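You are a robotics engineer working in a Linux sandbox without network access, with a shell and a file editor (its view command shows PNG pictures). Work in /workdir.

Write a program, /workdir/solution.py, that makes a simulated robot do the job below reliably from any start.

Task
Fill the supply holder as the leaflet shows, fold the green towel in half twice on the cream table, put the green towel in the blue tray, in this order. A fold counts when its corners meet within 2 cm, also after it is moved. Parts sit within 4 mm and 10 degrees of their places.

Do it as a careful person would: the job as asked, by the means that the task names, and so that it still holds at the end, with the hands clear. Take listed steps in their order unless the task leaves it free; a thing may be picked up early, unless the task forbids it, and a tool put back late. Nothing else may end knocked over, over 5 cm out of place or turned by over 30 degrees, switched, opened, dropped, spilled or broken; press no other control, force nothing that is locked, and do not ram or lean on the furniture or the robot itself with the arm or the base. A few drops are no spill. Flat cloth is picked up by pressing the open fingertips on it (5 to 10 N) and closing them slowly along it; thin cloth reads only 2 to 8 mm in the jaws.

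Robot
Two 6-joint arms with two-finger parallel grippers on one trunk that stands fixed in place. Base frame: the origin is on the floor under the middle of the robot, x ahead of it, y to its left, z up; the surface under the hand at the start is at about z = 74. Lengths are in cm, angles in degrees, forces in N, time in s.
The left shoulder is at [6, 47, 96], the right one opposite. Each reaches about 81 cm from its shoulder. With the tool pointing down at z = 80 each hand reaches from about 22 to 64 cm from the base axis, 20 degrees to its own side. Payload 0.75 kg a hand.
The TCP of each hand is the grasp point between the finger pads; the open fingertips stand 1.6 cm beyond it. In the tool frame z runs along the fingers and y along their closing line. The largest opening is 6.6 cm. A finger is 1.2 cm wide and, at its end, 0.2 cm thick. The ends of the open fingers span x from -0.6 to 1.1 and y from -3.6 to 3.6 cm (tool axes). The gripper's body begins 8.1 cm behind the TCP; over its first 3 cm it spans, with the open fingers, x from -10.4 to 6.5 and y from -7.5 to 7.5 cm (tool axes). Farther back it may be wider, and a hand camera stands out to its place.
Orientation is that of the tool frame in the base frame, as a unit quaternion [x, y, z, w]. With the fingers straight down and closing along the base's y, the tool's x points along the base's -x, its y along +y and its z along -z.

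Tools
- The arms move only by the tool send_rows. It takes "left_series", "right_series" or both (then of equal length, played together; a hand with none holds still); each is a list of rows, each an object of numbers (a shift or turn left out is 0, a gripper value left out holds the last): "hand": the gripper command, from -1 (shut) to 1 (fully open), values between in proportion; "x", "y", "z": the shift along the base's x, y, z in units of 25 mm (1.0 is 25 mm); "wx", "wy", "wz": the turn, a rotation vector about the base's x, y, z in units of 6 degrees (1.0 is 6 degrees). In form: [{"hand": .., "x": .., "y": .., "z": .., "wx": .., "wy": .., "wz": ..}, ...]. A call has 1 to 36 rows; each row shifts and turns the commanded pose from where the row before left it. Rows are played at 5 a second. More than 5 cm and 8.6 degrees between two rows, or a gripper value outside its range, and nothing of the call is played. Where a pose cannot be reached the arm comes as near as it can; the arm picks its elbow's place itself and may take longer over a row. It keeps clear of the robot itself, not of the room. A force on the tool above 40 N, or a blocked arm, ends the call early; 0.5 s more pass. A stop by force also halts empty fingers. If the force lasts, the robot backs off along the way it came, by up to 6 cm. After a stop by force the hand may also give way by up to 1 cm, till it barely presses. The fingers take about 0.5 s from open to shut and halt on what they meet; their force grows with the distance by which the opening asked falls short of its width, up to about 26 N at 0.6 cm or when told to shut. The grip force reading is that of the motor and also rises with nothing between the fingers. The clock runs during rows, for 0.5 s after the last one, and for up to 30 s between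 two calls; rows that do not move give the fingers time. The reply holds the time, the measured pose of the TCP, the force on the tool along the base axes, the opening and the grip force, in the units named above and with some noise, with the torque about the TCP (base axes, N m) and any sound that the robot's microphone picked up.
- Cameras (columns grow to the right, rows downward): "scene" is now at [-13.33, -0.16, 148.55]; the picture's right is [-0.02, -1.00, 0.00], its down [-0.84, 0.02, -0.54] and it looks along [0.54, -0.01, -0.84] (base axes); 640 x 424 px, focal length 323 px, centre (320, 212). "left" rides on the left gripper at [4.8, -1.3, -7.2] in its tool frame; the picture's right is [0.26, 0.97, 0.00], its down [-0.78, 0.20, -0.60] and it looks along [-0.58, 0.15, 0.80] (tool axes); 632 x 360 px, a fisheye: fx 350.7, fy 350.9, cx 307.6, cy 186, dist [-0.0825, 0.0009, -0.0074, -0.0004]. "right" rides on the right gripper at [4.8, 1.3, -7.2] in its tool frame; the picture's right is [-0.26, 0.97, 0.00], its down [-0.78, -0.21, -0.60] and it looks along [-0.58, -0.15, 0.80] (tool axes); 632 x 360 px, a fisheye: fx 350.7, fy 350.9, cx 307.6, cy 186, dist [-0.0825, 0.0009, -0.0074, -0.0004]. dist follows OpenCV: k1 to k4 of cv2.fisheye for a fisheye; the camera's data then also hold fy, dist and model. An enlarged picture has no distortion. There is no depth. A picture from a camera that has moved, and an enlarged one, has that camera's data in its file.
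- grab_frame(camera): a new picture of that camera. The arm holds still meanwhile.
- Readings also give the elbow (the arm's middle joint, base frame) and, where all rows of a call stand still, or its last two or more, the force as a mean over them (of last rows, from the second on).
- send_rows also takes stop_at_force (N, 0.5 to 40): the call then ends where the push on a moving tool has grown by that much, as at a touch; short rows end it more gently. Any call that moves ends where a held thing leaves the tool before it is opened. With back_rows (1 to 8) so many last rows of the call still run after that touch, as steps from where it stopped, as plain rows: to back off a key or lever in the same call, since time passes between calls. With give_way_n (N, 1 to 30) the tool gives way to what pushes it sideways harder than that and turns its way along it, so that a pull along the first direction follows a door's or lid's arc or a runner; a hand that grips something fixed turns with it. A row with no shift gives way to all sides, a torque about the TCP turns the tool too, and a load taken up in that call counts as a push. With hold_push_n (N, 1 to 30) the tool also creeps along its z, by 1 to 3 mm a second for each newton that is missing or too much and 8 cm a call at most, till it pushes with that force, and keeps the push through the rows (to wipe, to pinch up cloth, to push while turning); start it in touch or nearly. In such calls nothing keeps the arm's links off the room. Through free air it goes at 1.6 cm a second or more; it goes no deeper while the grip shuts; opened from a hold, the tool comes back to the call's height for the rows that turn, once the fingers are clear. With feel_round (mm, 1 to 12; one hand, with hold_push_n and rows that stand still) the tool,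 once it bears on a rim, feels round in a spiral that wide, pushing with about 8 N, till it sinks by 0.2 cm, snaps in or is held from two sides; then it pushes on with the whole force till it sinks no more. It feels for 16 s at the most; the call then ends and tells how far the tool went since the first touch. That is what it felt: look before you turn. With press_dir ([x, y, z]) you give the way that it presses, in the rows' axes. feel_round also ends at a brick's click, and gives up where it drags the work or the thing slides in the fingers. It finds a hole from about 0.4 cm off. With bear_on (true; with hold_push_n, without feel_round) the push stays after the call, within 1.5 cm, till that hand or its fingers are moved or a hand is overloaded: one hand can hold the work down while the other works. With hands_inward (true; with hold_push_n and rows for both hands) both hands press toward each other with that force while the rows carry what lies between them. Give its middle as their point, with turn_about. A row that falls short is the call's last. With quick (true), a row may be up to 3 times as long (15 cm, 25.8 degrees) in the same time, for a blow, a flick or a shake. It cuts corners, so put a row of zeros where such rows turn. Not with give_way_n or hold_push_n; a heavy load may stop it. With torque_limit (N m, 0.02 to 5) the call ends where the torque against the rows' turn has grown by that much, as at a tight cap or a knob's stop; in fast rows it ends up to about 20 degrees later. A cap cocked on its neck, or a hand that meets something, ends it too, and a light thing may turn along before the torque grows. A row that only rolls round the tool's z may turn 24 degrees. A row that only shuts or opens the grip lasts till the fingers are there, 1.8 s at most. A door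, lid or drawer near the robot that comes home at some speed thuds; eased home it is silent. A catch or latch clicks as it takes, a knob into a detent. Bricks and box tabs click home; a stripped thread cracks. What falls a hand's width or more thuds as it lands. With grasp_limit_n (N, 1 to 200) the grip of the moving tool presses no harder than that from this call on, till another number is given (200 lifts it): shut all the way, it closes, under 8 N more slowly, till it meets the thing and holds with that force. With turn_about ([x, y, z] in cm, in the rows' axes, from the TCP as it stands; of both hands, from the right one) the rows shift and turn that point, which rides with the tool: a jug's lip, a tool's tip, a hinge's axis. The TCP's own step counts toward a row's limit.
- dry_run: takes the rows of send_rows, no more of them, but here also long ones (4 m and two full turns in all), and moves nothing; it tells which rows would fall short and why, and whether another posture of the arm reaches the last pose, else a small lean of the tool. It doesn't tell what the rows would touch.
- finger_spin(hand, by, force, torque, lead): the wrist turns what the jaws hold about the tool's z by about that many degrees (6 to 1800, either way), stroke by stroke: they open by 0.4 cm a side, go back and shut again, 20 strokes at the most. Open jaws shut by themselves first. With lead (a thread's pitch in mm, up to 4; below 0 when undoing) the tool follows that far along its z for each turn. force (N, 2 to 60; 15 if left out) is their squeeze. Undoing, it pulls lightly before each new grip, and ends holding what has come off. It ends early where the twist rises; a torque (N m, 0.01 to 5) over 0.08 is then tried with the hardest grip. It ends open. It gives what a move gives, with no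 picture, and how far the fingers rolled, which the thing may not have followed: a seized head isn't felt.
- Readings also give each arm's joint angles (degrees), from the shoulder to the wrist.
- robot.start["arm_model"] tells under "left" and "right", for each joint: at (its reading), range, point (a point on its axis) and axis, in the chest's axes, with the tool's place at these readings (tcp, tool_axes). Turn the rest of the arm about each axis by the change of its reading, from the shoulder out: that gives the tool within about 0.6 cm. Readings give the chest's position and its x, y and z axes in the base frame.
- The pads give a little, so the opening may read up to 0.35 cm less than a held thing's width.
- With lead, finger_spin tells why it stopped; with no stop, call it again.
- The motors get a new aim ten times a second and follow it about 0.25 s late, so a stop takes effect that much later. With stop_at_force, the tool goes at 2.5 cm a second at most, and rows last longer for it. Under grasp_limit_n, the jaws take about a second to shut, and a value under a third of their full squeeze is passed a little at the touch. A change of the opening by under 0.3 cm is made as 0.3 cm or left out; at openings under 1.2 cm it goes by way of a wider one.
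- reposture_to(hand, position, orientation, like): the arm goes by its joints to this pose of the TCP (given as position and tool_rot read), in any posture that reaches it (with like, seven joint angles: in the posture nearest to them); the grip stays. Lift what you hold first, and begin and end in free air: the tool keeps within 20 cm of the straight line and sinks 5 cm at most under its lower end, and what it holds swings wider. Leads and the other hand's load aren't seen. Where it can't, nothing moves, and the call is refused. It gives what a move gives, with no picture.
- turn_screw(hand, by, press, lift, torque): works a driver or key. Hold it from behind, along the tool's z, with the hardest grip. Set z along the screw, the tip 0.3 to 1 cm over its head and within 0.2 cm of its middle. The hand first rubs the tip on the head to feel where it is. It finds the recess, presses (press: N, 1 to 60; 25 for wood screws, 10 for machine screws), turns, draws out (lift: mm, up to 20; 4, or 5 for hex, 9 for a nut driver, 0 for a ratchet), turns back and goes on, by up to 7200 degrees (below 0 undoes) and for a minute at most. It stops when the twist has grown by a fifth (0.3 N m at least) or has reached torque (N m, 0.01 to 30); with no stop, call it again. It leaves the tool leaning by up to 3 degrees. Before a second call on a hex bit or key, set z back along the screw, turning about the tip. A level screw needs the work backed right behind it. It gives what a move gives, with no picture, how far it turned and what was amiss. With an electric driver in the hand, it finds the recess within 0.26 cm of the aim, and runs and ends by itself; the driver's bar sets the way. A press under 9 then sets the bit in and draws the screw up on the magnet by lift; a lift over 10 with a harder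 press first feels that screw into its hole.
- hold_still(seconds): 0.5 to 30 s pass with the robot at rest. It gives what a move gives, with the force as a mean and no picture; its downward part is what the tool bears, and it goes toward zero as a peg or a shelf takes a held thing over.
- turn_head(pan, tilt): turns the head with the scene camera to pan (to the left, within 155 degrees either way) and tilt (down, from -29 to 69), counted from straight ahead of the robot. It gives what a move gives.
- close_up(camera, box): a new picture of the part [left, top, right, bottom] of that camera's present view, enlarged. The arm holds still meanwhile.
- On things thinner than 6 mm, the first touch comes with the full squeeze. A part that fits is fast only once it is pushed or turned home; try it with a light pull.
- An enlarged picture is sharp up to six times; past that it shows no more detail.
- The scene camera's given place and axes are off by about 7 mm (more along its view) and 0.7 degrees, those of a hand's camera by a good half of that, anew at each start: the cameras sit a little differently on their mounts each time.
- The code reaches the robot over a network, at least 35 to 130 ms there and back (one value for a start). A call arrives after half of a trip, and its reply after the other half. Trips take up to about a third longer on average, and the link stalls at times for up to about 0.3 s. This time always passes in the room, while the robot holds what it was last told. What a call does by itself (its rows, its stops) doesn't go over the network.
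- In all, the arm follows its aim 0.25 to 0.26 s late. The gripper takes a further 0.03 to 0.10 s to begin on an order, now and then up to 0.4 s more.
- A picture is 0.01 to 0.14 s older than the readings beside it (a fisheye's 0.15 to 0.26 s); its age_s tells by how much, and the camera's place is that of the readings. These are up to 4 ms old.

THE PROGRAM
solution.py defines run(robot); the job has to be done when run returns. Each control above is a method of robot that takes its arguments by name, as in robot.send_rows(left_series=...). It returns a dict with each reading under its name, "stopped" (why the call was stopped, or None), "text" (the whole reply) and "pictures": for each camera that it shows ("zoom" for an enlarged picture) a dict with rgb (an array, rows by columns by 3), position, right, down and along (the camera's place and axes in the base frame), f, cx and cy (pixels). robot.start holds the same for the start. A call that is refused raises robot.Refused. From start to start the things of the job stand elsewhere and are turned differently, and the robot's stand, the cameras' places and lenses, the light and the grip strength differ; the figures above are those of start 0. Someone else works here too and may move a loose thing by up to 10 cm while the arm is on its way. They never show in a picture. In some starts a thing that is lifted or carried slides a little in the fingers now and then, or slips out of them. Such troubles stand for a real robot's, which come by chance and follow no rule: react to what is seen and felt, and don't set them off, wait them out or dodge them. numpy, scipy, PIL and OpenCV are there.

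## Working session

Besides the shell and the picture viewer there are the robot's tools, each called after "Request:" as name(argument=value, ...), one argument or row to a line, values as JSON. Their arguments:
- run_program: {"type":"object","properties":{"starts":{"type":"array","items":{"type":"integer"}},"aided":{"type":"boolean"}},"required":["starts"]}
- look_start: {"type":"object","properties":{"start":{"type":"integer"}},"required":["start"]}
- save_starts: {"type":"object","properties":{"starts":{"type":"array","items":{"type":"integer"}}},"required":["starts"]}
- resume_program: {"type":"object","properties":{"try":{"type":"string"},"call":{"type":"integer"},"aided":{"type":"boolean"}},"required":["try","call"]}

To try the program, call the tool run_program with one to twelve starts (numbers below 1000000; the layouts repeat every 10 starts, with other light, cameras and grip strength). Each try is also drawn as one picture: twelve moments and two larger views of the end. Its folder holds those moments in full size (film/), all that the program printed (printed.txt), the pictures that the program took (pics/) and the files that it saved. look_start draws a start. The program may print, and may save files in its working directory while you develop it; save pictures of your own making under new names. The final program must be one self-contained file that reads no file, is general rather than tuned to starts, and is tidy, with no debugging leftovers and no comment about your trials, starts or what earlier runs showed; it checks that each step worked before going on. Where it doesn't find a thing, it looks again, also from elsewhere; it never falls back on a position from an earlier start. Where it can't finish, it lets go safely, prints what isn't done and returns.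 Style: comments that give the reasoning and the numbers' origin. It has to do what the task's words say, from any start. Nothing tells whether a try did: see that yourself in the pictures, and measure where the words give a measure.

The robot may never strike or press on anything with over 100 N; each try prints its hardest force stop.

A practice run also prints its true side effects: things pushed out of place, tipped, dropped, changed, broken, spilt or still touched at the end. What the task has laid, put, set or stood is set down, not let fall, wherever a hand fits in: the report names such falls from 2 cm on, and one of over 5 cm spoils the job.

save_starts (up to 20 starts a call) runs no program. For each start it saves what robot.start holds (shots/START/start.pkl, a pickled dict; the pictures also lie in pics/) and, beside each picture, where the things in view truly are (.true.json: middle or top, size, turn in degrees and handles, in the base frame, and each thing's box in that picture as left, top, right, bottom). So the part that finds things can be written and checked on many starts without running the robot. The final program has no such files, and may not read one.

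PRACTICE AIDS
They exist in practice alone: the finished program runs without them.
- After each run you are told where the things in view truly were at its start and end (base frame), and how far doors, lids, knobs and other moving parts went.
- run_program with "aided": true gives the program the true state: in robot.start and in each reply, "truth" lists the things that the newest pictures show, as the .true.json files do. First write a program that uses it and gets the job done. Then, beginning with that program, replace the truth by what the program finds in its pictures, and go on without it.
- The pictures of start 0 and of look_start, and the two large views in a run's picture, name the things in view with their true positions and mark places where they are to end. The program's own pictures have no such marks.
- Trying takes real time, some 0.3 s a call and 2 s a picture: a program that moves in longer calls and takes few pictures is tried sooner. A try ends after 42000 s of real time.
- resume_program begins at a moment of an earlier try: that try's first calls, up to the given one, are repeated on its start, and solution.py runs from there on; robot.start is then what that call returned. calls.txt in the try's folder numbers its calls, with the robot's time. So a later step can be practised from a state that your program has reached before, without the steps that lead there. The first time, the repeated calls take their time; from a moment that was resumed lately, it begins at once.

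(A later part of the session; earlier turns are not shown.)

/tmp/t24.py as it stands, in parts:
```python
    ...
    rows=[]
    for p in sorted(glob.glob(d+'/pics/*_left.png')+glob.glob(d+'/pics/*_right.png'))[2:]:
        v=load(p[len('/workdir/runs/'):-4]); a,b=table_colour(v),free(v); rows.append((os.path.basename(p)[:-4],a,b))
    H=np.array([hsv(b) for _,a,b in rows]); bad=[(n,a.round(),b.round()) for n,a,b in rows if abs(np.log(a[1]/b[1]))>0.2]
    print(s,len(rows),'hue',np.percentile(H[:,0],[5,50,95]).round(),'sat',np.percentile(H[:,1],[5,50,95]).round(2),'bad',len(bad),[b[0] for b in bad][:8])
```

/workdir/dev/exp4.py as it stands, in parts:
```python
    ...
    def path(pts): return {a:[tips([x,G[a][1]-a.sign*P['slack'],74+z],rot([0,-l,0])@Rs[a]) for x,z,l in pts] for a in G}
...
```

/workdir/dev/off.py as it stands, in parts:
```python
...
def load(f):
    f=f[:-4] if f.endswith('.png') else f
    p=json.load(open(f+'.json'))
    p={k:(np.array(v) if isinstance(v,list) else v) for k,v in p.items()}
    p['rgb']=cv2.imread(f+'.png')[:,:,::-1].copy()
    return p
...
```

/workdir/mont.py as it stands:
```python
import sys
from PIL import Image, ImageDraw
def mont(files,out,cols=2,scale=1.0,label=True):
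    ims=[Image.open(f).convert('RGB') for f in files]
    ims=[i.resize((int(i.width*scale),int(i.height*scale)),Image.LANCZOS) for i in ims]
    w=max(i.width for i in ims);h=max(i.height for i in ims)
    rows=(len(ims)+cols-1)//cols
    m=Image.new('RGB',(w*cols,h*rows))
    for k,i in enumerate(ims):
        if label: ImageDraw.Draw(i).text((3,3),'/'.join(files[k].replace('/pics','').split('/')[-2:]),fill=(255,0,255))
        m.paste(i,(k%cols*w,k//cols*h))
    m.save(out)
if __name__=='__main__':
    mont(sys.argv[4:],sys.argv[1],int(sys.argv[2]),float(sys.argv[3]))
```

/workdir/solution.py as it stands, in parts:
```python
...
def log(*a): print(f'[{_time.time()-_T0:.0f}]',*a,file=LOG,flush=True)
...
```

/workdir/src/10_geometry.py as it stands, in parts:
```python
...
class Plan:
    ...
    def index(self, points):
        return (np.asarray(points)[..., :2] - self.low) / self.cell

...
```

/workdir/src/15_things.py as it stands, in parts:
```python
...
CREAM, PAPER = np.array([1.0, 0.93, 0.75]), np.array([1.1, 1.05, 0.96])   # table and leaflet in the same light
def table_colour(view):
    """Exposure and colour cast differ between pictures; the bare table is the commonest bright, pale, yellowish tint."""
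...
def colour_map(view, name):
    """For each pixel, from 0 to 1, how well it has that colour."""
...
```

```bash
cd /workdir && sed -e "s#glob.glob(d+'/pics/\*_left.png')+glob.glob(d+'/pics/\*_right.png'))\[2:\]#glob.glob(d+'/pics/*_zoom.png'))#" /tmp/t24.py | sed 's/if abs(np.log(a\[1\]\/b\[1\]))>0.2/if np.abs(np.log(a\/b)).max()>0.05/' > /tmp/t25.py && python3 /tmp/t25.py
```

```text
402 31 hue [45. 45. 46.] sat [0.27 0.28 0.29] bad 0 []
403 19 hue [47. 47. 50.] sat [0.26 0.27 0.28] bad 0 []
404 23 hue [58. 59. 65.] sat [0.18 0.19 0.19] bad 0 []
405 19 hue [48. 49. 53.] sat [0.14 0.17 0.17] bad 0 []
406 27 hue [43. 43. 44.] sat [0.26 0.29 0.29] bad 0 []
408 25 hue [44. 45. 47.] sat [0.24 0.26 0.27] bad 0 []
409 17 hue [43. 43. 47.] sat [0.2  0.21 0.22] bad 1 ['009_zoom']
410 23 hue [41. 41. 44.] sat [0.24 0.27 0.27] bad 0 []
411 22 hue [39. 39. 41.] sat [0.27 0.28 0.29] bad 0 []
412 23 hue [40. 40. 41.] sat [0.25 0.27 0.27] bad 1 ['009_zoom']
413 23 hue [44. 44. 47.] sat [0.21 0.23 0.24] bad 1 ['009_zoom']
414 30 hue [46. 46. 48.] sat [0.23 0.24 0.25] bad 1 ['009_zoom']
415 20 hue [42. 42. 43.] sat [0.31 0.32 0.33] bad 0 []
417 17 hue [33. 33. 35.] sat [0.33 0.34 0.35] bad 0 []
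418 24 hue [47. 48. 51.] sat [0.26 0.28 0.28] bad 0 []
419 21 hue [47. 48. 51.] sat [0.25 0.27 0.27] bad 0 []
440 40 hue [42. 43. 46.] sat [0.25 0.26 0.27] bad 0 []
441 40 hue [55. 57. 61.] sat [0.19 0.2  0.21] bad 0 []
442 40 hue [47. 48. 51.] sat [0.21 0.22 0.24] bad 0 []
443 42 hue [44. 45. 47.] sat [0.27 0.27 0.29] bad 0 []
444 40 hue [50. 52. 55.] sat [0.25 0.26 0.28] bad 0 []
445 42 hue [47. 49. 51.] sat [0.22 0.23 0.25] bad 0 []
446 45 hue [39. 41. 43.] sat [0.32 0.33 0.35] bad 0 []
447 46 hue [40. 40. 43.] sat [0.22 0.22 0.23] bad 0 []
448 48 hue [42. 43. 46.] sat [0.25 0.26 0.29] bad 0 []
449 46 hue [38. 38. 41.] sat [0.28 0.3  0.31] bad 0 []
```

```bash
cd /workdir && cat > /tmp/t26.py <<'EOF'
import sys; sys.argv=sys.argv[:1]
exec(open('/workdir/dev/t_seat.py').read().split("if __name__=='__main__':\n    rig")[0])
ims=[]
for p in ('096_start446/pics/009_zoom','096_start446/pics/021_zoom','096_start447/pics/009_zoom'):
    view=load(p); pixels = view.rgb.reshape(-1, 3)
    view.maps["table"] = np.median(pixels[pixels.min(1) > np.median(pixels.min(1))], axis=0) * CREAM / PAPER
    print(p,view.maps['table'],table_colour(view))
    ims.append(np.dstack([colour_map(view,'wood'),colour_map(view,'white'),colour_map(view,'cream')])*255)
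view=load('096_start446/pics/006_zoom'); ims.append(np.dstack([colour_map(view,'wood'),colour_map(view,'white'),colour_map(view,'cream')])*255)
cv2.imwrite('/tmp/m.png',np.vstack([np.hstack(ims[:2]),np.hstack(ims[2:])]))
EOF
python3 /tmp/t26.py
```

```text
096_start446/pics/009_zoom [179.09 158.54 107.03] [199.47 179.6  134.16]
096_start446/pics/021_zoom [184.55 163.86 120.31] [186.77 166.25 123.09]
096_start447/pics/009_zoom [159.09 147.91 117.19] [173.94 161.4  135.67][ WARN:0@0.820] global loadsave.cpp:1063 imwrite_ Unsupported depth image for selected encoder is fallbacked to CV_8U.
```

View /tmp/m.png

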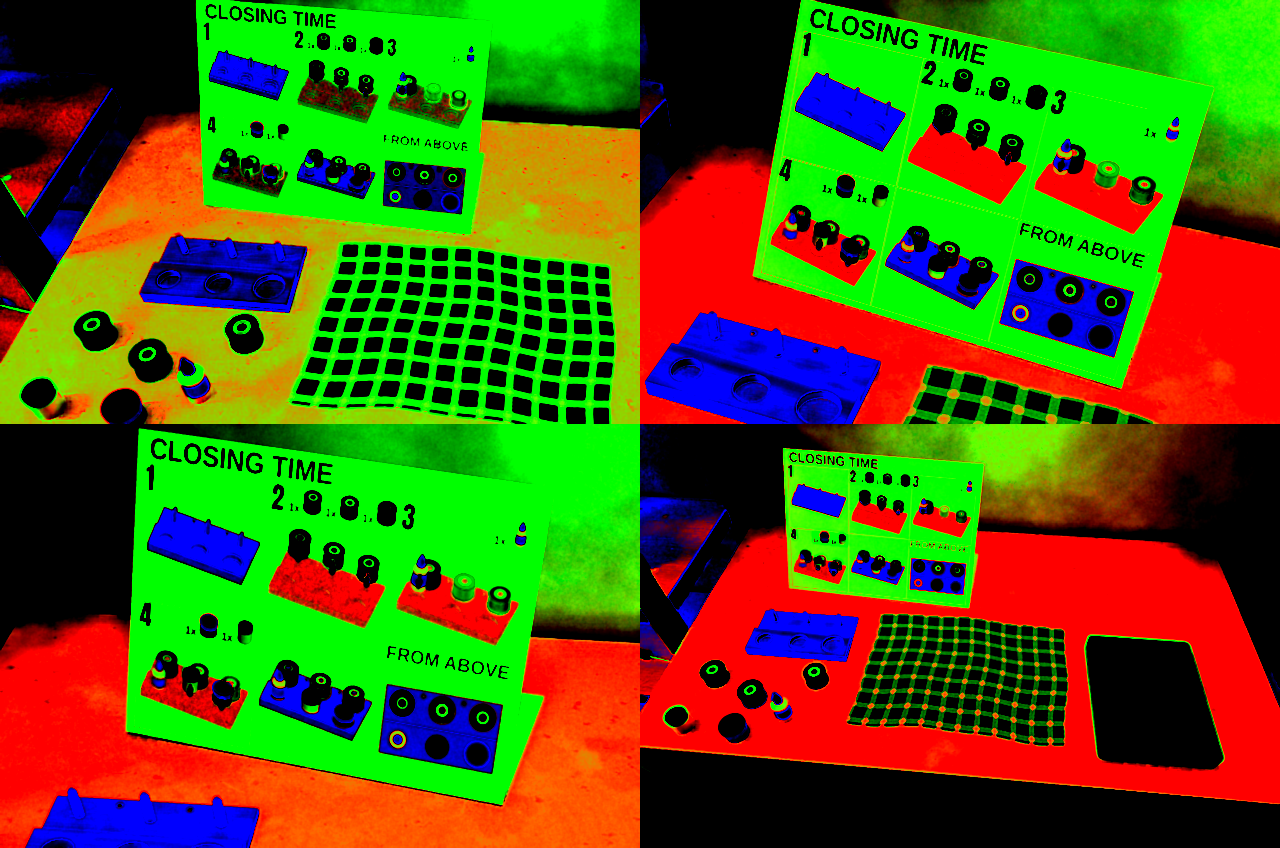

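```bash
cd /workdir && sed 's/if abs(np.log(a\[1\]\/b\[1\]))>0.2/if np.abs(np.log(a\/b)).max()>0.05/' /tmp/t24.py > /tmp/t27.py && python3 /tmp/t27.py | grep -v 'bad 0' | cut -c1-200; for s in 443 445 446 448 449; do echo "== $s"; cat runs/096_start$s/printed.txt; ls runs/096_start$s/pics | grep png | sed -n '9,48p' | sed 's/.png//' | tr '\n' ' '; echo; done
```

```text
405 31 hue [40. 41. 57.] sat [0.16 0.22 0.24] bad 1 ['242_left']
406 37 hue [43. 44. 57.] sat [0.19 0.24 0.25] bad 1 ['316_left']
409 28 hue [ 68.  77. 108.] sat [0.11 0.11 0.15] bad 5 ['020_left', '022_left', '130_left', '158_left', '243_left']
410 35 hue [38. 40. 45.] sat [0.24 0.26 0.29] bad 1 ['177_left']
413 35 hue [39. 40. 43.] sat [0.24 0.26 0.28] bad 1 ['291_left']
417 28 hue [36. 37. 47.] sat [0.23 0.28 0.3 ] bad 1 ['109_left']
419 34 hue [49. 50. 63.] sat [0.18 0.2  0.24] bad 1 ['240_left']
441 32 hue [48. 52. 70.] sat [0.18 0.2  0.25] bad 2 ['152_left', '196_right']
442 31 hue [44. 45. 63.] sat [0.18 0.23 0.25] bad 3 ['031_left', '158_left', '220_left']
444 31 hue [41. 42. 70.] sat [0.24 0.29 0.32] bad 1 ['198_right']
445 32 hue [39. 41. 61.] sat [0.21 0.26 0.3 ] bad 2 ['206_right', '217_right']
446 32 hue [38. 39. 54.] sat [0.27 0.32 0.35] bad 2 ['213_right', '227_right']
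447 61 hue [111. 122. 138.] sat [0.08 0.08 0.13] bad 60 ['017_left', '020_left', '022_left', '027_left', '031_left', '038_left', '055_left', '061_left']
449 38 hue [40. 41. 61.] sat [0.2  0.27 0.29] bad 2 ['242_right', '262_right']
== 443
Setback: the grease pot is not in the fingers.
All done.
010_zoom 011_zoom 013_zoom 017_left 020_left 022_left 023_zoom 027_left 031_left 038_left 053_left 059_left 067_left 083_left 090_left 097_left 112_left 118_left 125_left 133_left 139_left 149_zoom 150_zoom 154_left 161_left 168_left 174_left 180_left 189_left 197_zoom 198_zoom 199_zoom 202_right 206_right 208_right 209_zoom 212_right 213_zoom 216_right 217_zoom 
== 445
Setback: the green spool is not in the fingers.
All done.
010_zoom 011_zoom 013_zoom 017_left 020_left 022_left 023_zoom 027_left 031_left 039_left 053_left 059_left 067_left 082_left 088_left 099_zoom 100_zoom 104_left 111_left 126_left 132_left 139_left 148_left 154_left 161_left 169_left 174_left 181_left 190_left 198_zoom 199_zoom 200_zoom 203_right 206_right 208_right 209_zoom 213_right 214_zoom 217_right 218_zoom 
== 446
Setback: the red spool is not in the fingers.
All done.
013_scene 014_zoom 015_zoom 019_scene 020_zoom 021_zoom 024_scene 025_zoom 026_zoom 028_zoom 032_left 035_left 037_left 038_zoom 042_left 046_left 057_zoom 061_left 068_left 082_left 088_left 096_left 111_left 117_left 124_left 136_left 142_left 149_left 158_left 163_left 170_left 179_left 185_left 191_left 200_left 208_zoom 209_zoom 210_zoom 213_right 216_right 
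== 448
Setback: the black spool is not in the fingers.
Setback: the black spool is not in the fingers.
All done.
010_zoom 011_zoom 013_zoom 017_left 020_left 022_left 023_zoom 027_left 031_left 039_left 055_left 061_left 072_zoom 073_zoom 077_left 081_left 088_left 100_zoom 101_zoom 105_left 111_zoom 112_zoom 116_left 124_left 136_left 142_left 149_left 156_left 162_left 169_left 176_left 182_left 188_left 199_left 207_zoom 210_left 215_left 231_zoom 232_zoom 235_left 
== 449
Setback: the black spool is not in the fingers.
Setback: the green spool is not in the fingers.
All done.
010_zoom 011_zoom 013_zoom 017_left 020_left 022_left 023_zoom 027_left 030_left 038_left 052_left 058_left 069_zoom 070_zoom 074_left 079_left 097_zoom 098_zoom 102_left 109_left 121_left 127_left 137_zoom 138_zoom 142_left 149_left 163_left 168_left 176_left 186_left 191_left 198_left 206_left 211_left 218_left 226_left 234_zoom 235_zoom 236_zoom 239_right 
```

```bash
cd /workdir && cat src/60_cloth.py
```

```text
# ---------------------------------------------------------------- folding the towel

# Above the usual 5 to 10 N: some of the push is lost to the joints' friction, and both fingers have to bear.
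PRESS = 16
PINCH = 4.5   # opening for the first crease: wider, the fingers gather a lopsided double pleat; narrower, they slip
EMPTY = 0.12  # shut jaws that read less hold nothing: thin cloth reads 0.2 cm or more (task text)


def leaning(degrees):
    """The turn that leans a hand to the left."""
    return rot([-degrees, 0, 0])


SLANTED = leaning(20) @ DOWN   # the left hand leans away from the right one when both work on the towel


class Folder:
    """Folds the towel and takes it to the tray.

    The cloth is stiff and slippery: held by its corners it curls. So the first fold is made by lifting the
    towel along the crease, and the second by carrying one end of the taut strip over to the other.
    """

    def __init__(self, rig, table_edge, tray):
        self.rig, self.arms = rig, (rig.left, rig.right)
        self.near = max(table_edge + 2.0, 32.0)   # the folded towel's near side: close to the robot, for its reach
        # Its middle after the first fold, so that a finger fits between its right end and the tray.
        self.middle = np.clip(tray.pos[1] + Tray.HALF[1] + 5 + TOWEL_SIZE[1] / 2, 0, 4)

    def carry(self, paths, speed=12):
        """Move with cloth in the fingers. A move stops when the cloth settles flatter in them, so go on from there."""
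        for _ in range(4):
            arm, poses = next(iter(paths.items()))
            points = [arm.pose()[0]] + [pos for pos, _ in poses]
            stopped = self.rig.move(paths, speed)
            here = arm.pose()[0]
            log('  carried',[(a.pose()[0]-p[-1][0],a.width) for a,p in paths.items()],stopped and stopped[:50]) #DEV
            if not stopped and norm(here - points[-1]) < 2.5:
                return
            leg = np.argmin([norm(here - a) + norm(b - here) - norm(b - a) for a, b in zip(points, points[1:])])
            leg = min(leg + (not stopped), len(poses) - 1)   # no stop: that pose was out of reach
            paths = {arm: poses[leg:] for arm, poses in paths.items()}

    def press(self, arms, rows=({},) * 6, **options):
        """Play rows for one or both hands while their fingertips bear on what is under them."""
        series = {f"{arm.side}_series": list(rows) for arm in arms}
        return self.rig.call("send_rows", **series, press_dir=[0, 0, -1],
                             **{"hold_push_n": PRESS, **options})["stopped"]

    def touch_down(self, goals, opening, **options):
        """Set the fingertips of one or both hands down at these (point, tool axes) and keep them pressed."""
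        for height, speed in ((2.2, 8), (1.1, 5)):
            self.rig.move({arm: [tips(point, height, axes)] for arm, (point, axes) in goals.items()}, speed, opening)
            opening = None
        self.press(goals, bear_on=True, **options)

    def level(self, arms):
        """Half a degree of tilt leaves one finger in the air; giving way to the torque brings both to bear."""
        self.press(arms, bear_on=True, give_way_n=3)
        log('  level',[(tipof(a),rotvec(a.pose()[1]@DOWN.T),a.reading('force'),a.reading('ft_torque')) for a in arms]) #DEV

    def close(self, arms, opening, steps=np.zeros((11, 6)), **options):
        """Shut the pressed fingers slowly, while the hand makes these steps (turn, shift)."""
        rest = list(zip(np.linspace(opening, 0, 12)[1:], steps))
        shift = np.sum(steps, axis=0)[3:]
        goal, way = arms[0].read_pose()[0] + shift, np.r_[0, 0, 0, unit(shift)]
        # The call ends early whenever the pleat gives, as if something had left the fingers: go on from there.
        while rest and self.press(arms, [{"hand": hand_value(w), **row(step)} for w, step in rest] + [{}],
                                  grasp_limit_n=200, **options):
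            log('  closing',self.rig.state['stopped'][:60],[a.width for a in arms]) #DEV
            rest = [(w, step) for w, step in rest[1:] if w < max(arm.width for arm in arms) - 0.1]
            # A stop also unwinds the soft arm, so the way that was lost is made up first.
            lost = (goal - arms[0].read_pose()[0]) @ way[3:] - sum(step @ way for _, step in rest)
            rest[:2] = [(w, step + np.clip(lost / 2, 0, 1) * way) for w, step in rest[:2]]
            log('  lost',lost,self.rig.state['stopped'][50:]) #DEV
        self.rig.call("send_rows", **{f"{arm.side}_series": [{"hand": -1}] for arm in arms})
        log('  shut',[(tipof(a),a.width,rotvec(a.pose()[1]@DOWN.T)) for a in arms]) #DEV
        self.check_held(arms)

    @staticmethod
    def check_held(arms):
        if min(arm.width for arm in arms) < EMPTY:
            raise Setback("the towel is not in the fingers")

    def sweep(self, seen, edge, inward, axes, pin, opening, thickness, wind):
        """Gather all layers at an edge: the outer finger slides on the bare table and pushes them against the
        inner one, which stands still on them, pin cm from the edge. Pinched from above, only the top layer
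        would come."""
        arm, across = self.rig.right, np.cross(inward, UP)
        tilts = np.minimum(np.degrees(np.arctan2(thickness, np.linspace(opening, 0, 12))), 8)
        def rep(name): #DEV
            t,R,w=tipof(arm),arm.pose()[1],arm.width; e=[t+sg*w/2*R[:,1]*np.sign(R[:,1]@inward) for sg in (1,-1)] #DEV
            log('  SW',name,'w',w,'tilt',round(float(rotvec(R@axes.T)@across),1),'in',round(float((e[0]-edge)@inward),2),'out',round(float((e[1]-edge)@inward),2),'F',round(-(inward@arm.reading('force')),1),arm.reading('force')[2],'T',round(-(across@arm.reading('ft_torque')),2)) #DEV
        point, tilted = edge + inward * (pin - opening / 2), rot(across * tilts[0]) @ axes
        arm.go(tips(point, 5.5, tilted), speed=17, opening=opening)
        check_unmoved(self.rig, seen.view, seen.outline, "green", "towel")
        self.touch_down({arm: (point, tilted)}, opening)
        self.level([arm])
        rep('level'); record(arm,'level',edge=edge,inward=inward) #DEV
        # The soft arm has to be wound up against the outer finger's friction, and tilted to keep that finger down.
        early = wind * (np.arange(11) < 3) / 3
        self.close([arm], opening, [np.r_[across * tilt, inward * (shift - TIP * np.radians(tilt))]
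                                    for tilt, shift in zip(np.diff(tilts) + 2 * early, opening / 22 + early)])
        rep('end'); record(arm,'shut') #DEV

    def let_out(self, way):
        """Undo a sweep: the inner finger pins the layers, so that none slips back while the hem unrolls."""
        arm = self.rig.right
        self.press([arm], [{}] * 6, hold_push_n=6, bear_on=True)
        record(arm,'pinned'); log('   tip',tipof(arm),arm.reading('force')) #DEV
        self.press([arm], [{"hand": hand_value(w), **row(np.r_[0, 0, 0, 0.5 * way])}
                           for w in np.linspace(1.2, 6.4, 6)] + [{}] * 2,
                   hold_push_n=6, bear_on=True)   # the hand moves as fast as that finger opens the other way
        record(arm,'opened'); log('   tip',tipof(arm),arm.reading('force'),self.rig.state['stopped']) #DEV
        tcp, axes = arm.pose()
        arm.go((tcp + 7 * UP, axes), (tcp + 14 * UP, axes), speed=15)

    def look(self, low, high):
        """What shows of the towel between these two corners on the table."""
        box = block(at(low, TABLE), at(high, TABLE + 3))
        return Towel(self.rig.zoom(box), box)

    def find(self, size, what):
        """The towel, which should now be about this long along x and y."""
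        towel = look_for(self.rig, find_towel, "the towel")
        log('SEEN',what,towel.size,towel.corners[:,:2].ravel(),cs(self.rig)); keept(towel); scene(self.rig,what,towel.view) #DEV
        if np.abs(towel.size - size).max() > 3.5:
            raise Trouble(f"the towel does not lie {what}: it measures {towel.size[0]:.0f} by {towel.size[1]:.0f} cm")
        return towel

    def pinch(self):
        """Pinch the flat towel on its long middle line, 3 cm from each end. Returns both (point, tool axes)."""
        right, towel = self.rig.right, self.find(TOWEL_SIZE, "flat")
        first_sighting(right, towel)
        for y in (-3, -15):   # the right arm's postures in the two later grasps
            xy = (max(self.near + 6, towel.middle[0] - 8), towel.middle[1] + y)
            right.go(right.reachable(xy, 14, DOWN), right.reachable(xy, 9, DOWN), speed=17)
            sight_towel(right, towel)
        ends = (towel.corners[0] + towel.corners[3]) / 2, (towel.corners[1] + towel.corners[2]) / 2
        along, goals = unit(ends[0] - ends[1]), {}
        ahead = np.cross(along, UP)
        for arm, end in zip(self.arms, ends):
            middle = np.mean([towel.edge(end - arm.sign * 2.7 * along, way) for way in (ahead, -ahead)], axis=0)
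            # Pressed down, the soft arm creeps 0.45 cm forward; the half degree relieves the nearer finger.
            goals[arm] = (middle - (0.1 + 0.1 * arm.sign) * ahead,
                          rot(0.5 * along) @ tool(heading(along) - 90 - arm.sign * 90))
        self.rig.move({arm: [tips(point, 14, axes), tips(point, 7, axes)]
                       for arm, (point, axes) in goals.items()}, 17, PINCH)
        for arm in self.arms:
            sight_towel(arm, towel)
        c0=corners(self.rig) #DEV
        self.rig.move({arm: [tips(point, 5, axes)] for arm, (point, axes) in goals.items()}, 17)
        self.touch_down(goals, PINCH)
        self.level(self.arms)
        self.close(self.arms, PINCH)
        scene(self.rig,'pinched',self.rig.zoom(block(towel.outline.min(0),towel.outline.max(0)+[0,0,3]))); log('PINCH',(corners(self.rig)-c0)[[0,3,1,2],0]) #DEV
        return goals

    def first_fold(self):
        """Lift the towel by its middle line till the halves hang together, and lay them down away from the robot."""
        goals = self.pinch()
        half = norm(self.arms[0].pose()[0] - self.arms[1].pose()[0]) / 2 + 0.1

        def over(arm, x, z, lean):   # x from the crease's place
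            return arm.reachable((self.near + 14 + x, self.middle + arm.sign * half), z,
                                 rot([0, lean, 0]) @ tool(-arm.sign * 90))

        lay = [(-21, 17, 0), (-21, 14.5, 0), (-12.3, 10.3, 6), (-7.3, 5, 12)]
        self.carry({arm: [tips(point, 6, axes), tips(point, 17, axes)] for arm, (point, axes) in goals.items()})
        scene(self.rig,'hanging',self.rig.zoom(np.mean([g[0] for g in goals.values()],0)+block([-6,-22,0],[6,22,19]))); c=corners(self.rig); log('HANG',c[3]-c[0],c[2]-c[1],[a.width for a in self.arms]) #DEV
        self.check_held(self.arms)
        self.carry({arm: [over(arm, *p) for p in lay] for arm in self.arms})
        self.carry({arm: [over(arm, -3.3, 2.5, 14), over(arm, -1.3, 1.8, 14)] for arm in self.arms})
        self.rig.call("send_rows", **{f"{arm.side}_series": [{"hand": hand_value(2.5)}, {}] for arm in self.arms})
        self.rig.move({arm: [over(arm, 2.7, 2.5, 10), over(arm, 2.7, 10, 0)] for arm in self.arms}, 14)
        self.retire()

    def retire(self):
        """Park both hands by way of the table's near side, well clear of the holder."""
        self.rig.move({arm: [arm.ready] for arm in self.arms}, 17)
        self.rig.park()

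    def smooth_crease(self):
        """The first crease stands as a stiff tube, which would buckle aside in the second fold: press it flatter."""
        strip = self.find(TOWEL_SIZE / [2, 1], "folded once")
        ahead, left = strip.axes.T[:2]
        self.rig.move({arm: [arm.ready] for arm in self.arms}, 17, FULL)
        for offsets in ((14, -5), (9.5, -9.5), (5, -14)):
            spots = [strip.edge(strip.middle + y * left, -ahead, 3) + 13.2 * ahead for y in offsets]
            goals = {arm: (spot, arm.reachable(spot, 2, tool(heading(ahead)))[1])
                     for arm, spot in zip(self.arms, spots)}
            above = {arm: [tips(spot, 5, axes)] for arm, (spot, axes) in goals.items()}
            self.rig.move(above, 17)
            self.touch_down(goals, None, hold_push_n=12)
            self.rig.move(above, 12)
        self.retire()

    def raise_end(self, strip):
        """Take the strip's right end and draw it up till the left end lies in front of the robot, where the
        right hand reaches it. Returns the strip's x and the hand's axes."""
        guide, arm = self.arms
        ahead, left = strip.axes.T[:2]
        # The strip is 13.8 cm wide. Held in its middle, the end stays flat; held off it, the longer side droops.
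        end = strip.edge(strip.edge(strip.corners[1] + 5 * ahead + 4 * left, -ahead) + 6.9 * ahead, -left)
        # A left fingertip rides on the other end, or its two layers would shift on each other as they are dragged.
        spot = strip.edge(strip.edge(strip.corners[0] + 5 * ahead - 4 * left, -ahead) + 6 * ahead, left) - 4 * left
        x = (spot[0] + 0.9 + end[0]) / 2
        # The lean that the far end of the fold needs is kept from the start, so that the held end stays level.
        back = rot([0, -arm.lean_for((x, 0.5), 0.5, DOWN), 0])
        pin = 5.05   # with less the lower layer slips out; with more the strip creases lengthwise
        self.rig.move({hand: [hand.ready] for hand in self.arms}, 17)
        self.sweep(strip, end, left, back @ tool(heading(ahead)), pin, opening=6.0, thickness=0.11, wind=0.15)
        guide.go(tips(spot, 12, SLANTED), tips(spot, 5, SLANTED), speed=17, opening=0)
        self.touch_down({guide: (spot, SLANTED)}, None, hold_push_n=6)
        log('  guide',tipof(guide)-spot,guide.reading('force'),'back',rotvec(back)) #DEV
        height, length = guide.fingertips()[2] - TABLE, spot[1] - end[1] - 5.3
        # The guide's y, the held end's height, the length that the hanging curve takes up, and the hand's lean.
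        path = ((12.5, 7, 3.5, -10), (3.5, 13, 5.8, -20), (-4, 17, 7.6, -15))
        self.carry({arm: [arm.reachable((x, y - length + less), z, leaning(lean) @ back @ DOWN)
                          for y, z, less, lean in path],
                    guide: [tips((x - 0.9, y), height, SLANTED) for y, *_ in path]}, speed=9)
        log('  guided',tipof(guide),guide.reading('force')) #DEV
        guide.go(tips((x, -4), 5, SLANTED), tips((x - 3, 10), 14, SLANTED), guide.ready, speed=17)
        snap(self.rig,'HUNG',np.array([x,-15,TABLE+4]),17) #DEV
        self.check_held([arm])
        return x, back @ DOWN

    def second_fold(self):
        """Raise the strip's right end, carry it over to the left end as that is seen to lie, and lay it on it."""
        arm = self.rig.right
        x, axes = self.raise_end(self.find(TOWEL_SIZE / [2, 1], "folded once"))
        region = (x - 13, -8), (x + 12, 8)
        tail = self.look(*region)
        log('dragged',0,cs(self.rig)); log('  seen',tail.corners[:,:2].ravel()); keept(tail) #DEV
        side = [tail.edge(tail.corners[0] + 5 * AHEAD - back * LEFT, -AHEAD, 0.5) for back in (1.5, 7)]
        turn = np.clip(heading(side[0] - side[1]) - 91, -12, 12)   # the towel's own edge runs a degree askew
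        ahead, left = rot([0, 0, turn]).T[:2]
        # The held end lands 0.6 cm beyond the hand's line, and more the more the drag has turned the tail.
        end = tail.edge(side[0] + (6.3 - 0.03 * turn) * ahead, left)
        log('  turn',round(turn,1),'end',end) #DEV

        def over(short, z, lean):
            return arm.reachable(end - short * left, z, rot([0, 0, turn]) @ leaning(lean) @ axes)

        # An arc that keeps the strip just slack.
        self.carry({arm: [over(19.3, 17, 0), over(12.3, 11, 10), over(6.9, 5.5, 10)]})
        self.carry({arm: [over(3.7, 1.5, -2)]}, speed=8)   # the gathered hem unrolls over these last centimetres
        log('  down',tipof(arm)-end); scene(self.rig,'down',self.rig.zoom(end+block([-9,-14,0],[10,4,3]))) #DEV
        self.let_out(left)
        arm.go(over(22, 14, 0), speed=17, opening=0)
        snap(self.rig,'LET',end-8*LEFT,14) #DEV
        point = at(self.look(*region).corners[0] + 1.3 * ahead - 1.8 * left, TABLE)
        self.pat(point, DOWN, 7 * left)
        self.rig.park()

    def pat(self, point, axes, stroke):
        """A grip leaves the layers' ends bent up: brush over them with this stroke and press them flat at the point."""
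        arm, floor = self.rig.right, point[2] - TABLE
        log('  before pat',point,cs(self.rig)) #DEV
        arm.go(*(tips(point - stroke, floor + z, axes) for z in (9, 4)), speed=17, opening=0)
        arm.go(tips(point - stroke, floor + 2.3, axes), tips(point, floor + 1.4, axes), speed=5)
        self.press([arm], hold_push_n=6, bear_on=True)
        log('   pat',tipof(arm)-point,arm.reading('force')); record(arm,'pat') #DEV
        arm.go(tips(point, floor + 9, axes), speed=12)

    def slide(self, spot, shift, axes, turn=0.0):
        """Shift and turn the folded towel under the open right hand. Pressed together, its layers move as one."""
        arm, floor = self.rig.right, spot[2] - TABLE
        arm.go(tips(spot, floor + 3.2, axes), speed=8)
        arm.go(tips(spot, floor + 1.6, axes), speed=5)
        self.press([arm], hold_push_n=8, bear_on=True)
        self.press([arm], hold_push_n=8, bear_on=True, give_way_n=3)
        rows = int(norm(shift) / 0.6) + 3
        step = np.r_[0, 0, turn, shift + 0.6 * unit(shift)] / rows   # the soft arm trails by 0.6 cm
        self.press([arm], [row(step)] * rows + [{}], hold_push_n=8, bear_on=True)
        log('slid',shift,tipof(arm)-spot-shift,arm.reading('force'),self.rig.state['stopped']) #DEV
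        tcp, axes = arm.pose()
        arm.go((tcp + 8 * UP, axes), ([32, -44, 98], DOWN), speed=17)

    def line_up(self, tray):
        """Slide the folded towel beside the tray and square to it."""
        arm, pack = self.rig.right, self.find(TOWEL_SIZE / 2, "folded twice")
        ahead, left = pack.axes.T[:2]
        # 4.5 cm of bare table are left between them for the fingers, and for lifting the end over the wall.
        goal = (tray.world([np.clip(tray.local(pack.middle)[0], -3.5, 3), Tray.HALF[1] + 4.5 + TOWEL_SIZE[1] / 4, 0])
                + 2.5 * tray.axes[:, 1])
        spot = at(pack.middle + 2.5 * left, TABLE)   # clear of the second crease, which stands 2 cm high
        axes = arm.reachable(np.maximum(spot, goal), 0, tool(heading(ahead)))[1]
        arm.go(arm.ready, tips(spot, 7, axes), speed=17, opening=FULL)
        check_unmoved(self.rig, pack.view, pack.outline, "green", "towel")
        self.slide(spot, at(goal - spot, 0), axes, heading(tray.axes[:, 0]) - heading(ahead))

    def sight_tray(self, tray):
        """Learn the right arm's error over the tray."""
        arm, square = self.rig.right, tool(heading(tray.axes[:, 0]))
        high, low = (arm.reachable(tray.world([-3, -4, 0]), z, square) for z in (15, 8))
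        for pose in (high, low):
            arm.go(pose, speed=17)
            sight_thing(arm, arm.look(), tray, 1.2)
        arm.go(high, ([32, -42, 98], DOWN), speed=17)

    def draw_in(self, tray):
        """Draw the folded towel over the tray's left wall by its closed end, so that nothing grips its corners."""
        (guide, arm), pack = self.arms, self.find(TOWEL_SIZE / 2, "folded twice")
        ahead, left = pack.axes.T[:2]
        # Gathering the closed end would draw the top layer back, were its corner not held down meanwhile.
        spot = pack.corners[0] + 1.8 * ahead - 2.2 * left
        slanted = guide.reachable(spot, 0, SLANTED)[1]
        guide.go(guide.ready, tips(spot, 12, slanted), tips(spot - left, 5, slanted), speed=17, opening=0)
        self.touch_down({guide: (spot, slanted)}, None, hold_push_n=8)
        end, pin = pack.edge(pack.middle + 0.3 * ahead, -left), 4.6
        along, start = tray.local(end + pin * left)[:2]
        # The way in the tray's axes: y, height and lean. Leaning towards the corners, the hand pays out the top
        # layer, which the wall takes up; leaning the other way at the end, it stands the crease against the far wall.
        lift = [(start, 3, 15), (start - 1, 5.5, 29), (start - 3, 8, 43), (10, 8, 48)]
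        drag, lay = [(5, 6.5, 48), (-8.3, 6, 48)], [(-9, 5.5, 10), (-9.8, 4.8, -25)]
        square = tool(heading(tray.axes[:, 0]))

        def over(y, z, lean):
            return tips(tray.world([along, y, 0]), z, leaning(lean) @ rot([0, -back, 0]) @ square)

        for back in range(0, 30, 2):   # the same lean for reach throughout keeps the held end level
            if all(arm.reaches(*over(*point)) for point in lift):
                break
        log('  back',back,along,start) #DEV
        self.sweep(pack, end, left, rot([0, -back, 0]) @ tool(heading(ahead)), pin,
                   opening=5.3, thickness=0.5, wind=0.2)
        along = tray.local(arm.fingertips())[0]
        # A thick bunch draws the top layer back when it is lifted: grip higher, till the jaws hold just one pleat.
        arm.go(over(start - 0.2, 1.6, 8), speed=5)
        for _ in range(4):
            if arm.width < 0.45:
                break
            arm.grip(1.7)
            arm.go(over(start - 0.6, max(arm.fingertips()[2] - TABLE + 0.5, 2.3), 8), speed=5)
            arm.grip(0)
            log('  jiggled',arm.width,round(tipof(arm)[2]-TABLE,2)) #DEV
        self.check_held([arm])
        guide.go(tips(spot, 5, slanted), tips(spot + 10 * LEFT, 14, slanted), guide.ready, speed=17)
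        snap(self.rig,'freed',pack.middle,15) #DEV
        self.carry({arm: [over(*point) for point in lift]}, speed=8)
        snap(self.rig,'lifted',tray.pos+20*LEFT,17) #DEV
        self.check_held([arm])
        self.carry({arm: [over(*point) for point in drag]}, speed=10)
        snap(self.rig,'in',tray.pos,17) #DEV
        self.carry({arm: [over(*point) for point in lay]}, speed=6)
        arm.grip(2.5)
        arm.go(over(-13, 11, -25), ([32, -50, 100], DOWN), speed=14, opening=FULL)
        snap(self.rig,'dropped',tray.pos,15) #DEV

    def settle(self, tray):
        """Slide the towel till its corners lie 1 cm from the tray's left wall, and pat the top one down."""
        arm, square = self.rig.right, tool(heading(tray.axes[:, 0]))
        ahead, left = tray.axes.T[:2]
        pack = look_for(self.rig, find_towel, "the towel")
        outline = tray.local(pack.outline)
        end = outline[:, 1].max()
        shift = np.clip(Tray.HALF[1] - Tray.WALL - 1 - end, -6, 6)
        log('  gap',shift+1,trel(self.rig)) #DEV
        if abs(shift) > 0.6:   # the open hand has to stay 7 cm from that wall
            spot = tray.world([outline[outline[:, 1] > end - 7, 0].min() + 6, min(end - 6, 2.7), Tray.FLOOR])
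            axes = arm.reachable(spot + (abs(shift) + 1) * left, 0, square)[1]
            arm.go(tips(spot, 10, axes), speed=17)
            self.slide(spot, shift * left, axes)
            snap(self.rig,'drawn',tray.pos,15) #DEV
            pack = look_for(self.rig, find_towel, "the towel")
        point = at(pack.corners[0] + 1.5 * ahead - 2.3 * left, TABLE + Tray.FLOOR)
        local = tray.local(point); log('  patpoint',local,tray.local(corners(self.rig)[2])) #DEV
        if np.all(np.abs(tray.local(point)[:2]) < Tray.HALF - 2.3):   # never pat down on a wall
            self.pat(point, arm.reachable(point, 1, square)[1], 1.5 * left)
        self.rig.park()

    def transfer(self):
        """Put the folded towel in the tray, and see that it lies there."""
        overview = self.rig.zoom(OVERVIEW)
        tray = look_for(self.rig, find_tray, "the tray", overview).levelled()
        rim = tray.world(block(at(-Tray.HALF, 0), at(Tray.HALF + [3, 0], 0)))   # its far wall hides 3 cm of table
        savecal(self.rig,edge=self.near-2); before(self); t0=trayat(self.rig) #DEV
        self.line_up(tray)
        self.sight_tray(tray)
        check_unmoved(self.rig, overview, rim, "blue", "tray")
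        self.draw_in(tray)
        self.settle(tray)
        scene(self.rig,'end',self.rig.zoom(tray.world(block([-14,-11,0],[14,11,4])))); snap(self.rig,'END',tray.pos,15); log('TRAY',trayat(self.rig)-t0,trel(self.rig)) #DEV

    def check_stowed(self):
        """The crease may stand 2.5 cm over the tray's wall, so the outlines are compared as the camera sees them."""
        tray = look_for(self.rig, find_tray, "the tray").levelled()
        towel = look_for(self.rig, find_towel, "the towel")
        room = tray.world(block(at(-Tray.HALF - 0.5, 0), at(Tray.HALF + 0.5, Tray.HEIGHT + 2.5)))
        hull = cv2.convexHull(towel.view.project(room).astype(np.float32))
        inside = [cv2.pointPolygonTest(hull, uv, False) >= 0 for uv in towel.view.project(towel.outline).tolist()]
        log('STOWED',np.mean(inside),towel.size) #DEV
        if np.mean(inside) < 0.95:
            raise Trouble("the towel does not lie within the tray")
```

```bash
cd /workdir && for x in 443:139 445:088 446:046 448:061 448:088 449:058 449:127; do s=${x%:*}; n=${x#*:}; python3 - <<EOF
import json
L=[l.split() for l in open('runs/096_start$s/calls.txt')]
t=json.load(open('runs/096_start$s/pics/${n}_left.json'))
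g=[i for i,l in enumerate(L) if l[3]=='grab_frame']
import glob,os
lefts=sorted(p for p in glob.glob('runs/096_start$s/pics/*.png') if 'zoom' not in p and '000_' not in p)
k=[os.path.basename(p)[:3] for p in lefts].index('$n'); i=g[k]
print($s,'$n',' '.join(f"{l[0]}:{l[1]}{'' if l[3]=='send_rows' else l[3][0]}" for l in L[i:i+14]))
EOF
done; P=runs/096_start; python3 mont.py /tmp/m.png 4 0.62 ${P}443/pics/139_left.png ${P}443/pics/150_zoom.png ${P}445/pics/088_left.png ${P}445/pics/100_zoom.png ${P}446/pics/046_left.png ${P}446/pics/057_zoom.png ${P}448/pics/061_left.png ${P}448/pics/073_zoom.png ${P}448/pics/088_left.png ${P}448/pics/101_zoom.png ${P}449/pics/058_left.png ${P}449/pics/070_zoom.png ${P}449/pics/127_left.png ${P}449/pics/138_zoom.png ${P}449/pics/098_zoom.png ${P}449/pics/011_zoom.png
```

```text
443 139 117:147.6g 118:149.2 119:150.1 120:152.3 121:155.1 122:156.4 123:157.6 124:158.9 125:161.7 126:161.7c 127:162.1c 128:169.2 129:170.2h 130:170.3g
445 088 74:92.3g 75:93.9 76:94.8 77:97.2 78:99.3 79:100.7 80:101.9 81:103.0 82:105.8 83:105.9c 84:106.1c 85:116.7 86:117.7h 87:117.8g
446 046 41:45.0g 42:46.8 43:47.7 44:50.3 45:52.5 46:53.9 47:55.0 48:56.2 49:58.6 50:58.6c 51:73.2 52:74.3h 53:74.3g 54:75.9
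448 061 51:66.8g 52:68.4 53:69.4 54:71.8 55:74.1 56:75.5 57:76.8 58:78.0 59:80.8 60:80.9c 61:81.2c 62:93.9 63:95.0h 64:95.1g
448 088 73:108.0g 74:109.2 75:110.2 76:111.3 77:112.3 78:114.2 79:115.6 80:116.8 81:118.2 82:121.5 83:121.5c 84:121.8c 85:133.5 86:134.6h
449 058 49:60.6g 50:62.2 51:63.2 52:65.6 53:68.2 54:69.6 55:70.7 56:71.9 57:75.1 58:75.1c 59:75.3c 60:88.1 61:89.1h 62:89.2g
449 127 107:156.7g 108:158.2 109:159.2 110:161.5 111:164.2 112:165.4 113:166.6 114:167.7 115:170.3 116:170.3c 117:170.6c 118:182.1 119:183.1h 120:183.2g
```

View /tmp/m.png

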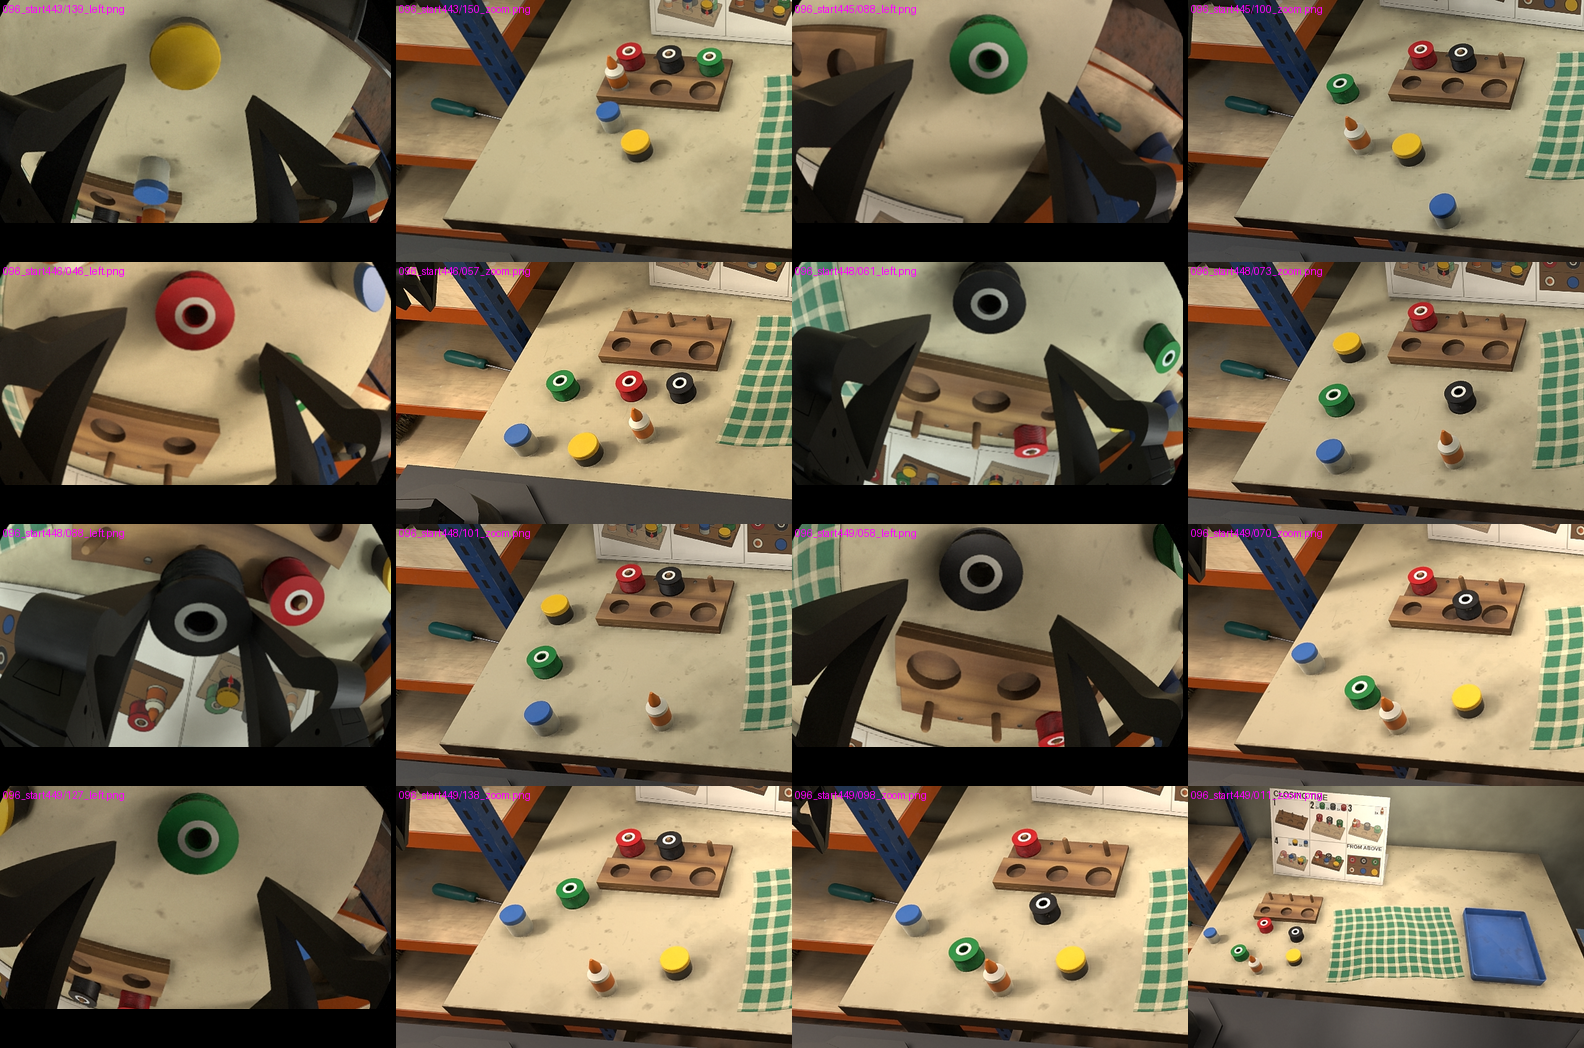

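```bash
cd /workdir && for r in $(ls runs | cut -c1-3 | sort -u | tail -62); do n=$(ls -d runs/${r}_* | wc -l); fills=$(grep -l '== fuse jar' runs/${r}_*/log.txt 2>/dev/null | wc -l); sl=$(cat runs/${r}_*/printed.txt 2>/dev/null | grep -v towel | grep -c 'not in the fingers'); [ $fills -gt 0 -o $sl -gt 0 ] && echo "$r n=$n fills=$fills slips=$sl $(grep -l -E '(spool|pot|jar|bottle) is not in the fingers' runs/${r}_*/printed.txt 2>/dev/null | sed 's/.*start//; s/\/.*//' | tr '\n' ' ')"; done; ls runs/091_start423 runs/050_* | head -20
```

```text
059 n=4 fills=4 slips=0 
091 n=12 fills=0 slips=2 421 423 
092 n=4 fills=4 slips=0 
093 n=8 fills=6 slips=20 402 404 405 406 408 409 410 413 
094 n=10 fills=9 slips=36 403 404 405 406 411 412 414 415 417 418 
095 n=6 fills=6 slips=21 404 412 415 417 418 419 
096 n=10 fills=0 slips=9 443 445 446 447 448 449 
runs/050_start101:
calls.txt
film.png
k001.jpg
k002.jpg
k003.jpg
k004.jpg
log.txt
printed.txt
solution.py

runs/091_start423:
calls.txt
film.png
k001.jpg
k002.jpg
k003.jpg
k004.jpg
k005.jpg
k006.jpg
```

```bash
cd /workdir && ex(){ python3 - "$1" <<'EOF'
import ast,sys
t=ast.parse(open(sys.argv[1]).read())
for c in t.body:
    if isinstance(c,ast.ClassDef) and c.name in('Filler','Arm','Rig'):
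        for f in c.body:
            if isinstance(f,ast.FunctionDef) and f.name in('travel','pick','check_grip','insert','grip','move','rows','grasp_pose','grip_height'):
                print('\n'.join(l for l in ast.unparse(f).split('\n') if 'log(' not in l))
    if isinstance(c,ast.Assign) and ast.unparse(c).startswith(('GRIP','PAD')): print(ast.unparse(c))
EOF
}; ex runs/091_start423/solution.py > /tmp/o.txt; ex solution.py > /tmp/n.txt; diff /tmp/o.txt /tmp/n.txt; for r in $(ls runs | cut -c1-3 | sort -u); do c=$(cat runs/${r}_*/log.txt 2>/dev/null | grep -c '^.\{0,12\} grip '); [ $c -gt 0 ] && echo -n "$r:$c/$(cat runs/${r}_*/printed.txt | grep -c -E '(spool|pot|jar|bottle) is not in the')  "; done
```

```text
38c38
<     return 1.9 if part.name.endswith('spool') else 2.7
---
>     return 1.9 if part.is_spool else 2.7
46c46
<         points = np.vstack([points, held.world(ring([0, 0, 0], held.radius, 1.0)[:, :3]), held.pos])
---
>         points = np.vstack([points, held.rims(), held.pos])
51c51
<     while min((thing.distance(way + UP * height).min() for thing in obstacles + [self.holder])) < 1.5:
---
>     while min((thing.distance(way + UP * height).min() for thing in obstacles + [self.holder, TOP])) < 1.5:
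58c58
<     if held and abs(self.arm.width - 2 * held.radius) > 0.8:
---
>     if held and abs(self.arm.width - self.span(held)) > 0.8:
76c76
<     """Carry the part to its seat and lower it in. Returns it as it then sits in the fingers, and whether it is home."""
---
>     """Carry the part to its seat and lower it in. Returns it as it then sits in the fingers, and if it is home."""
026:6/0  029:24/0  032:24/0  059:24/0  091:4/2  092:14/0  093:57/20  094:85/38  095:58/21  
```

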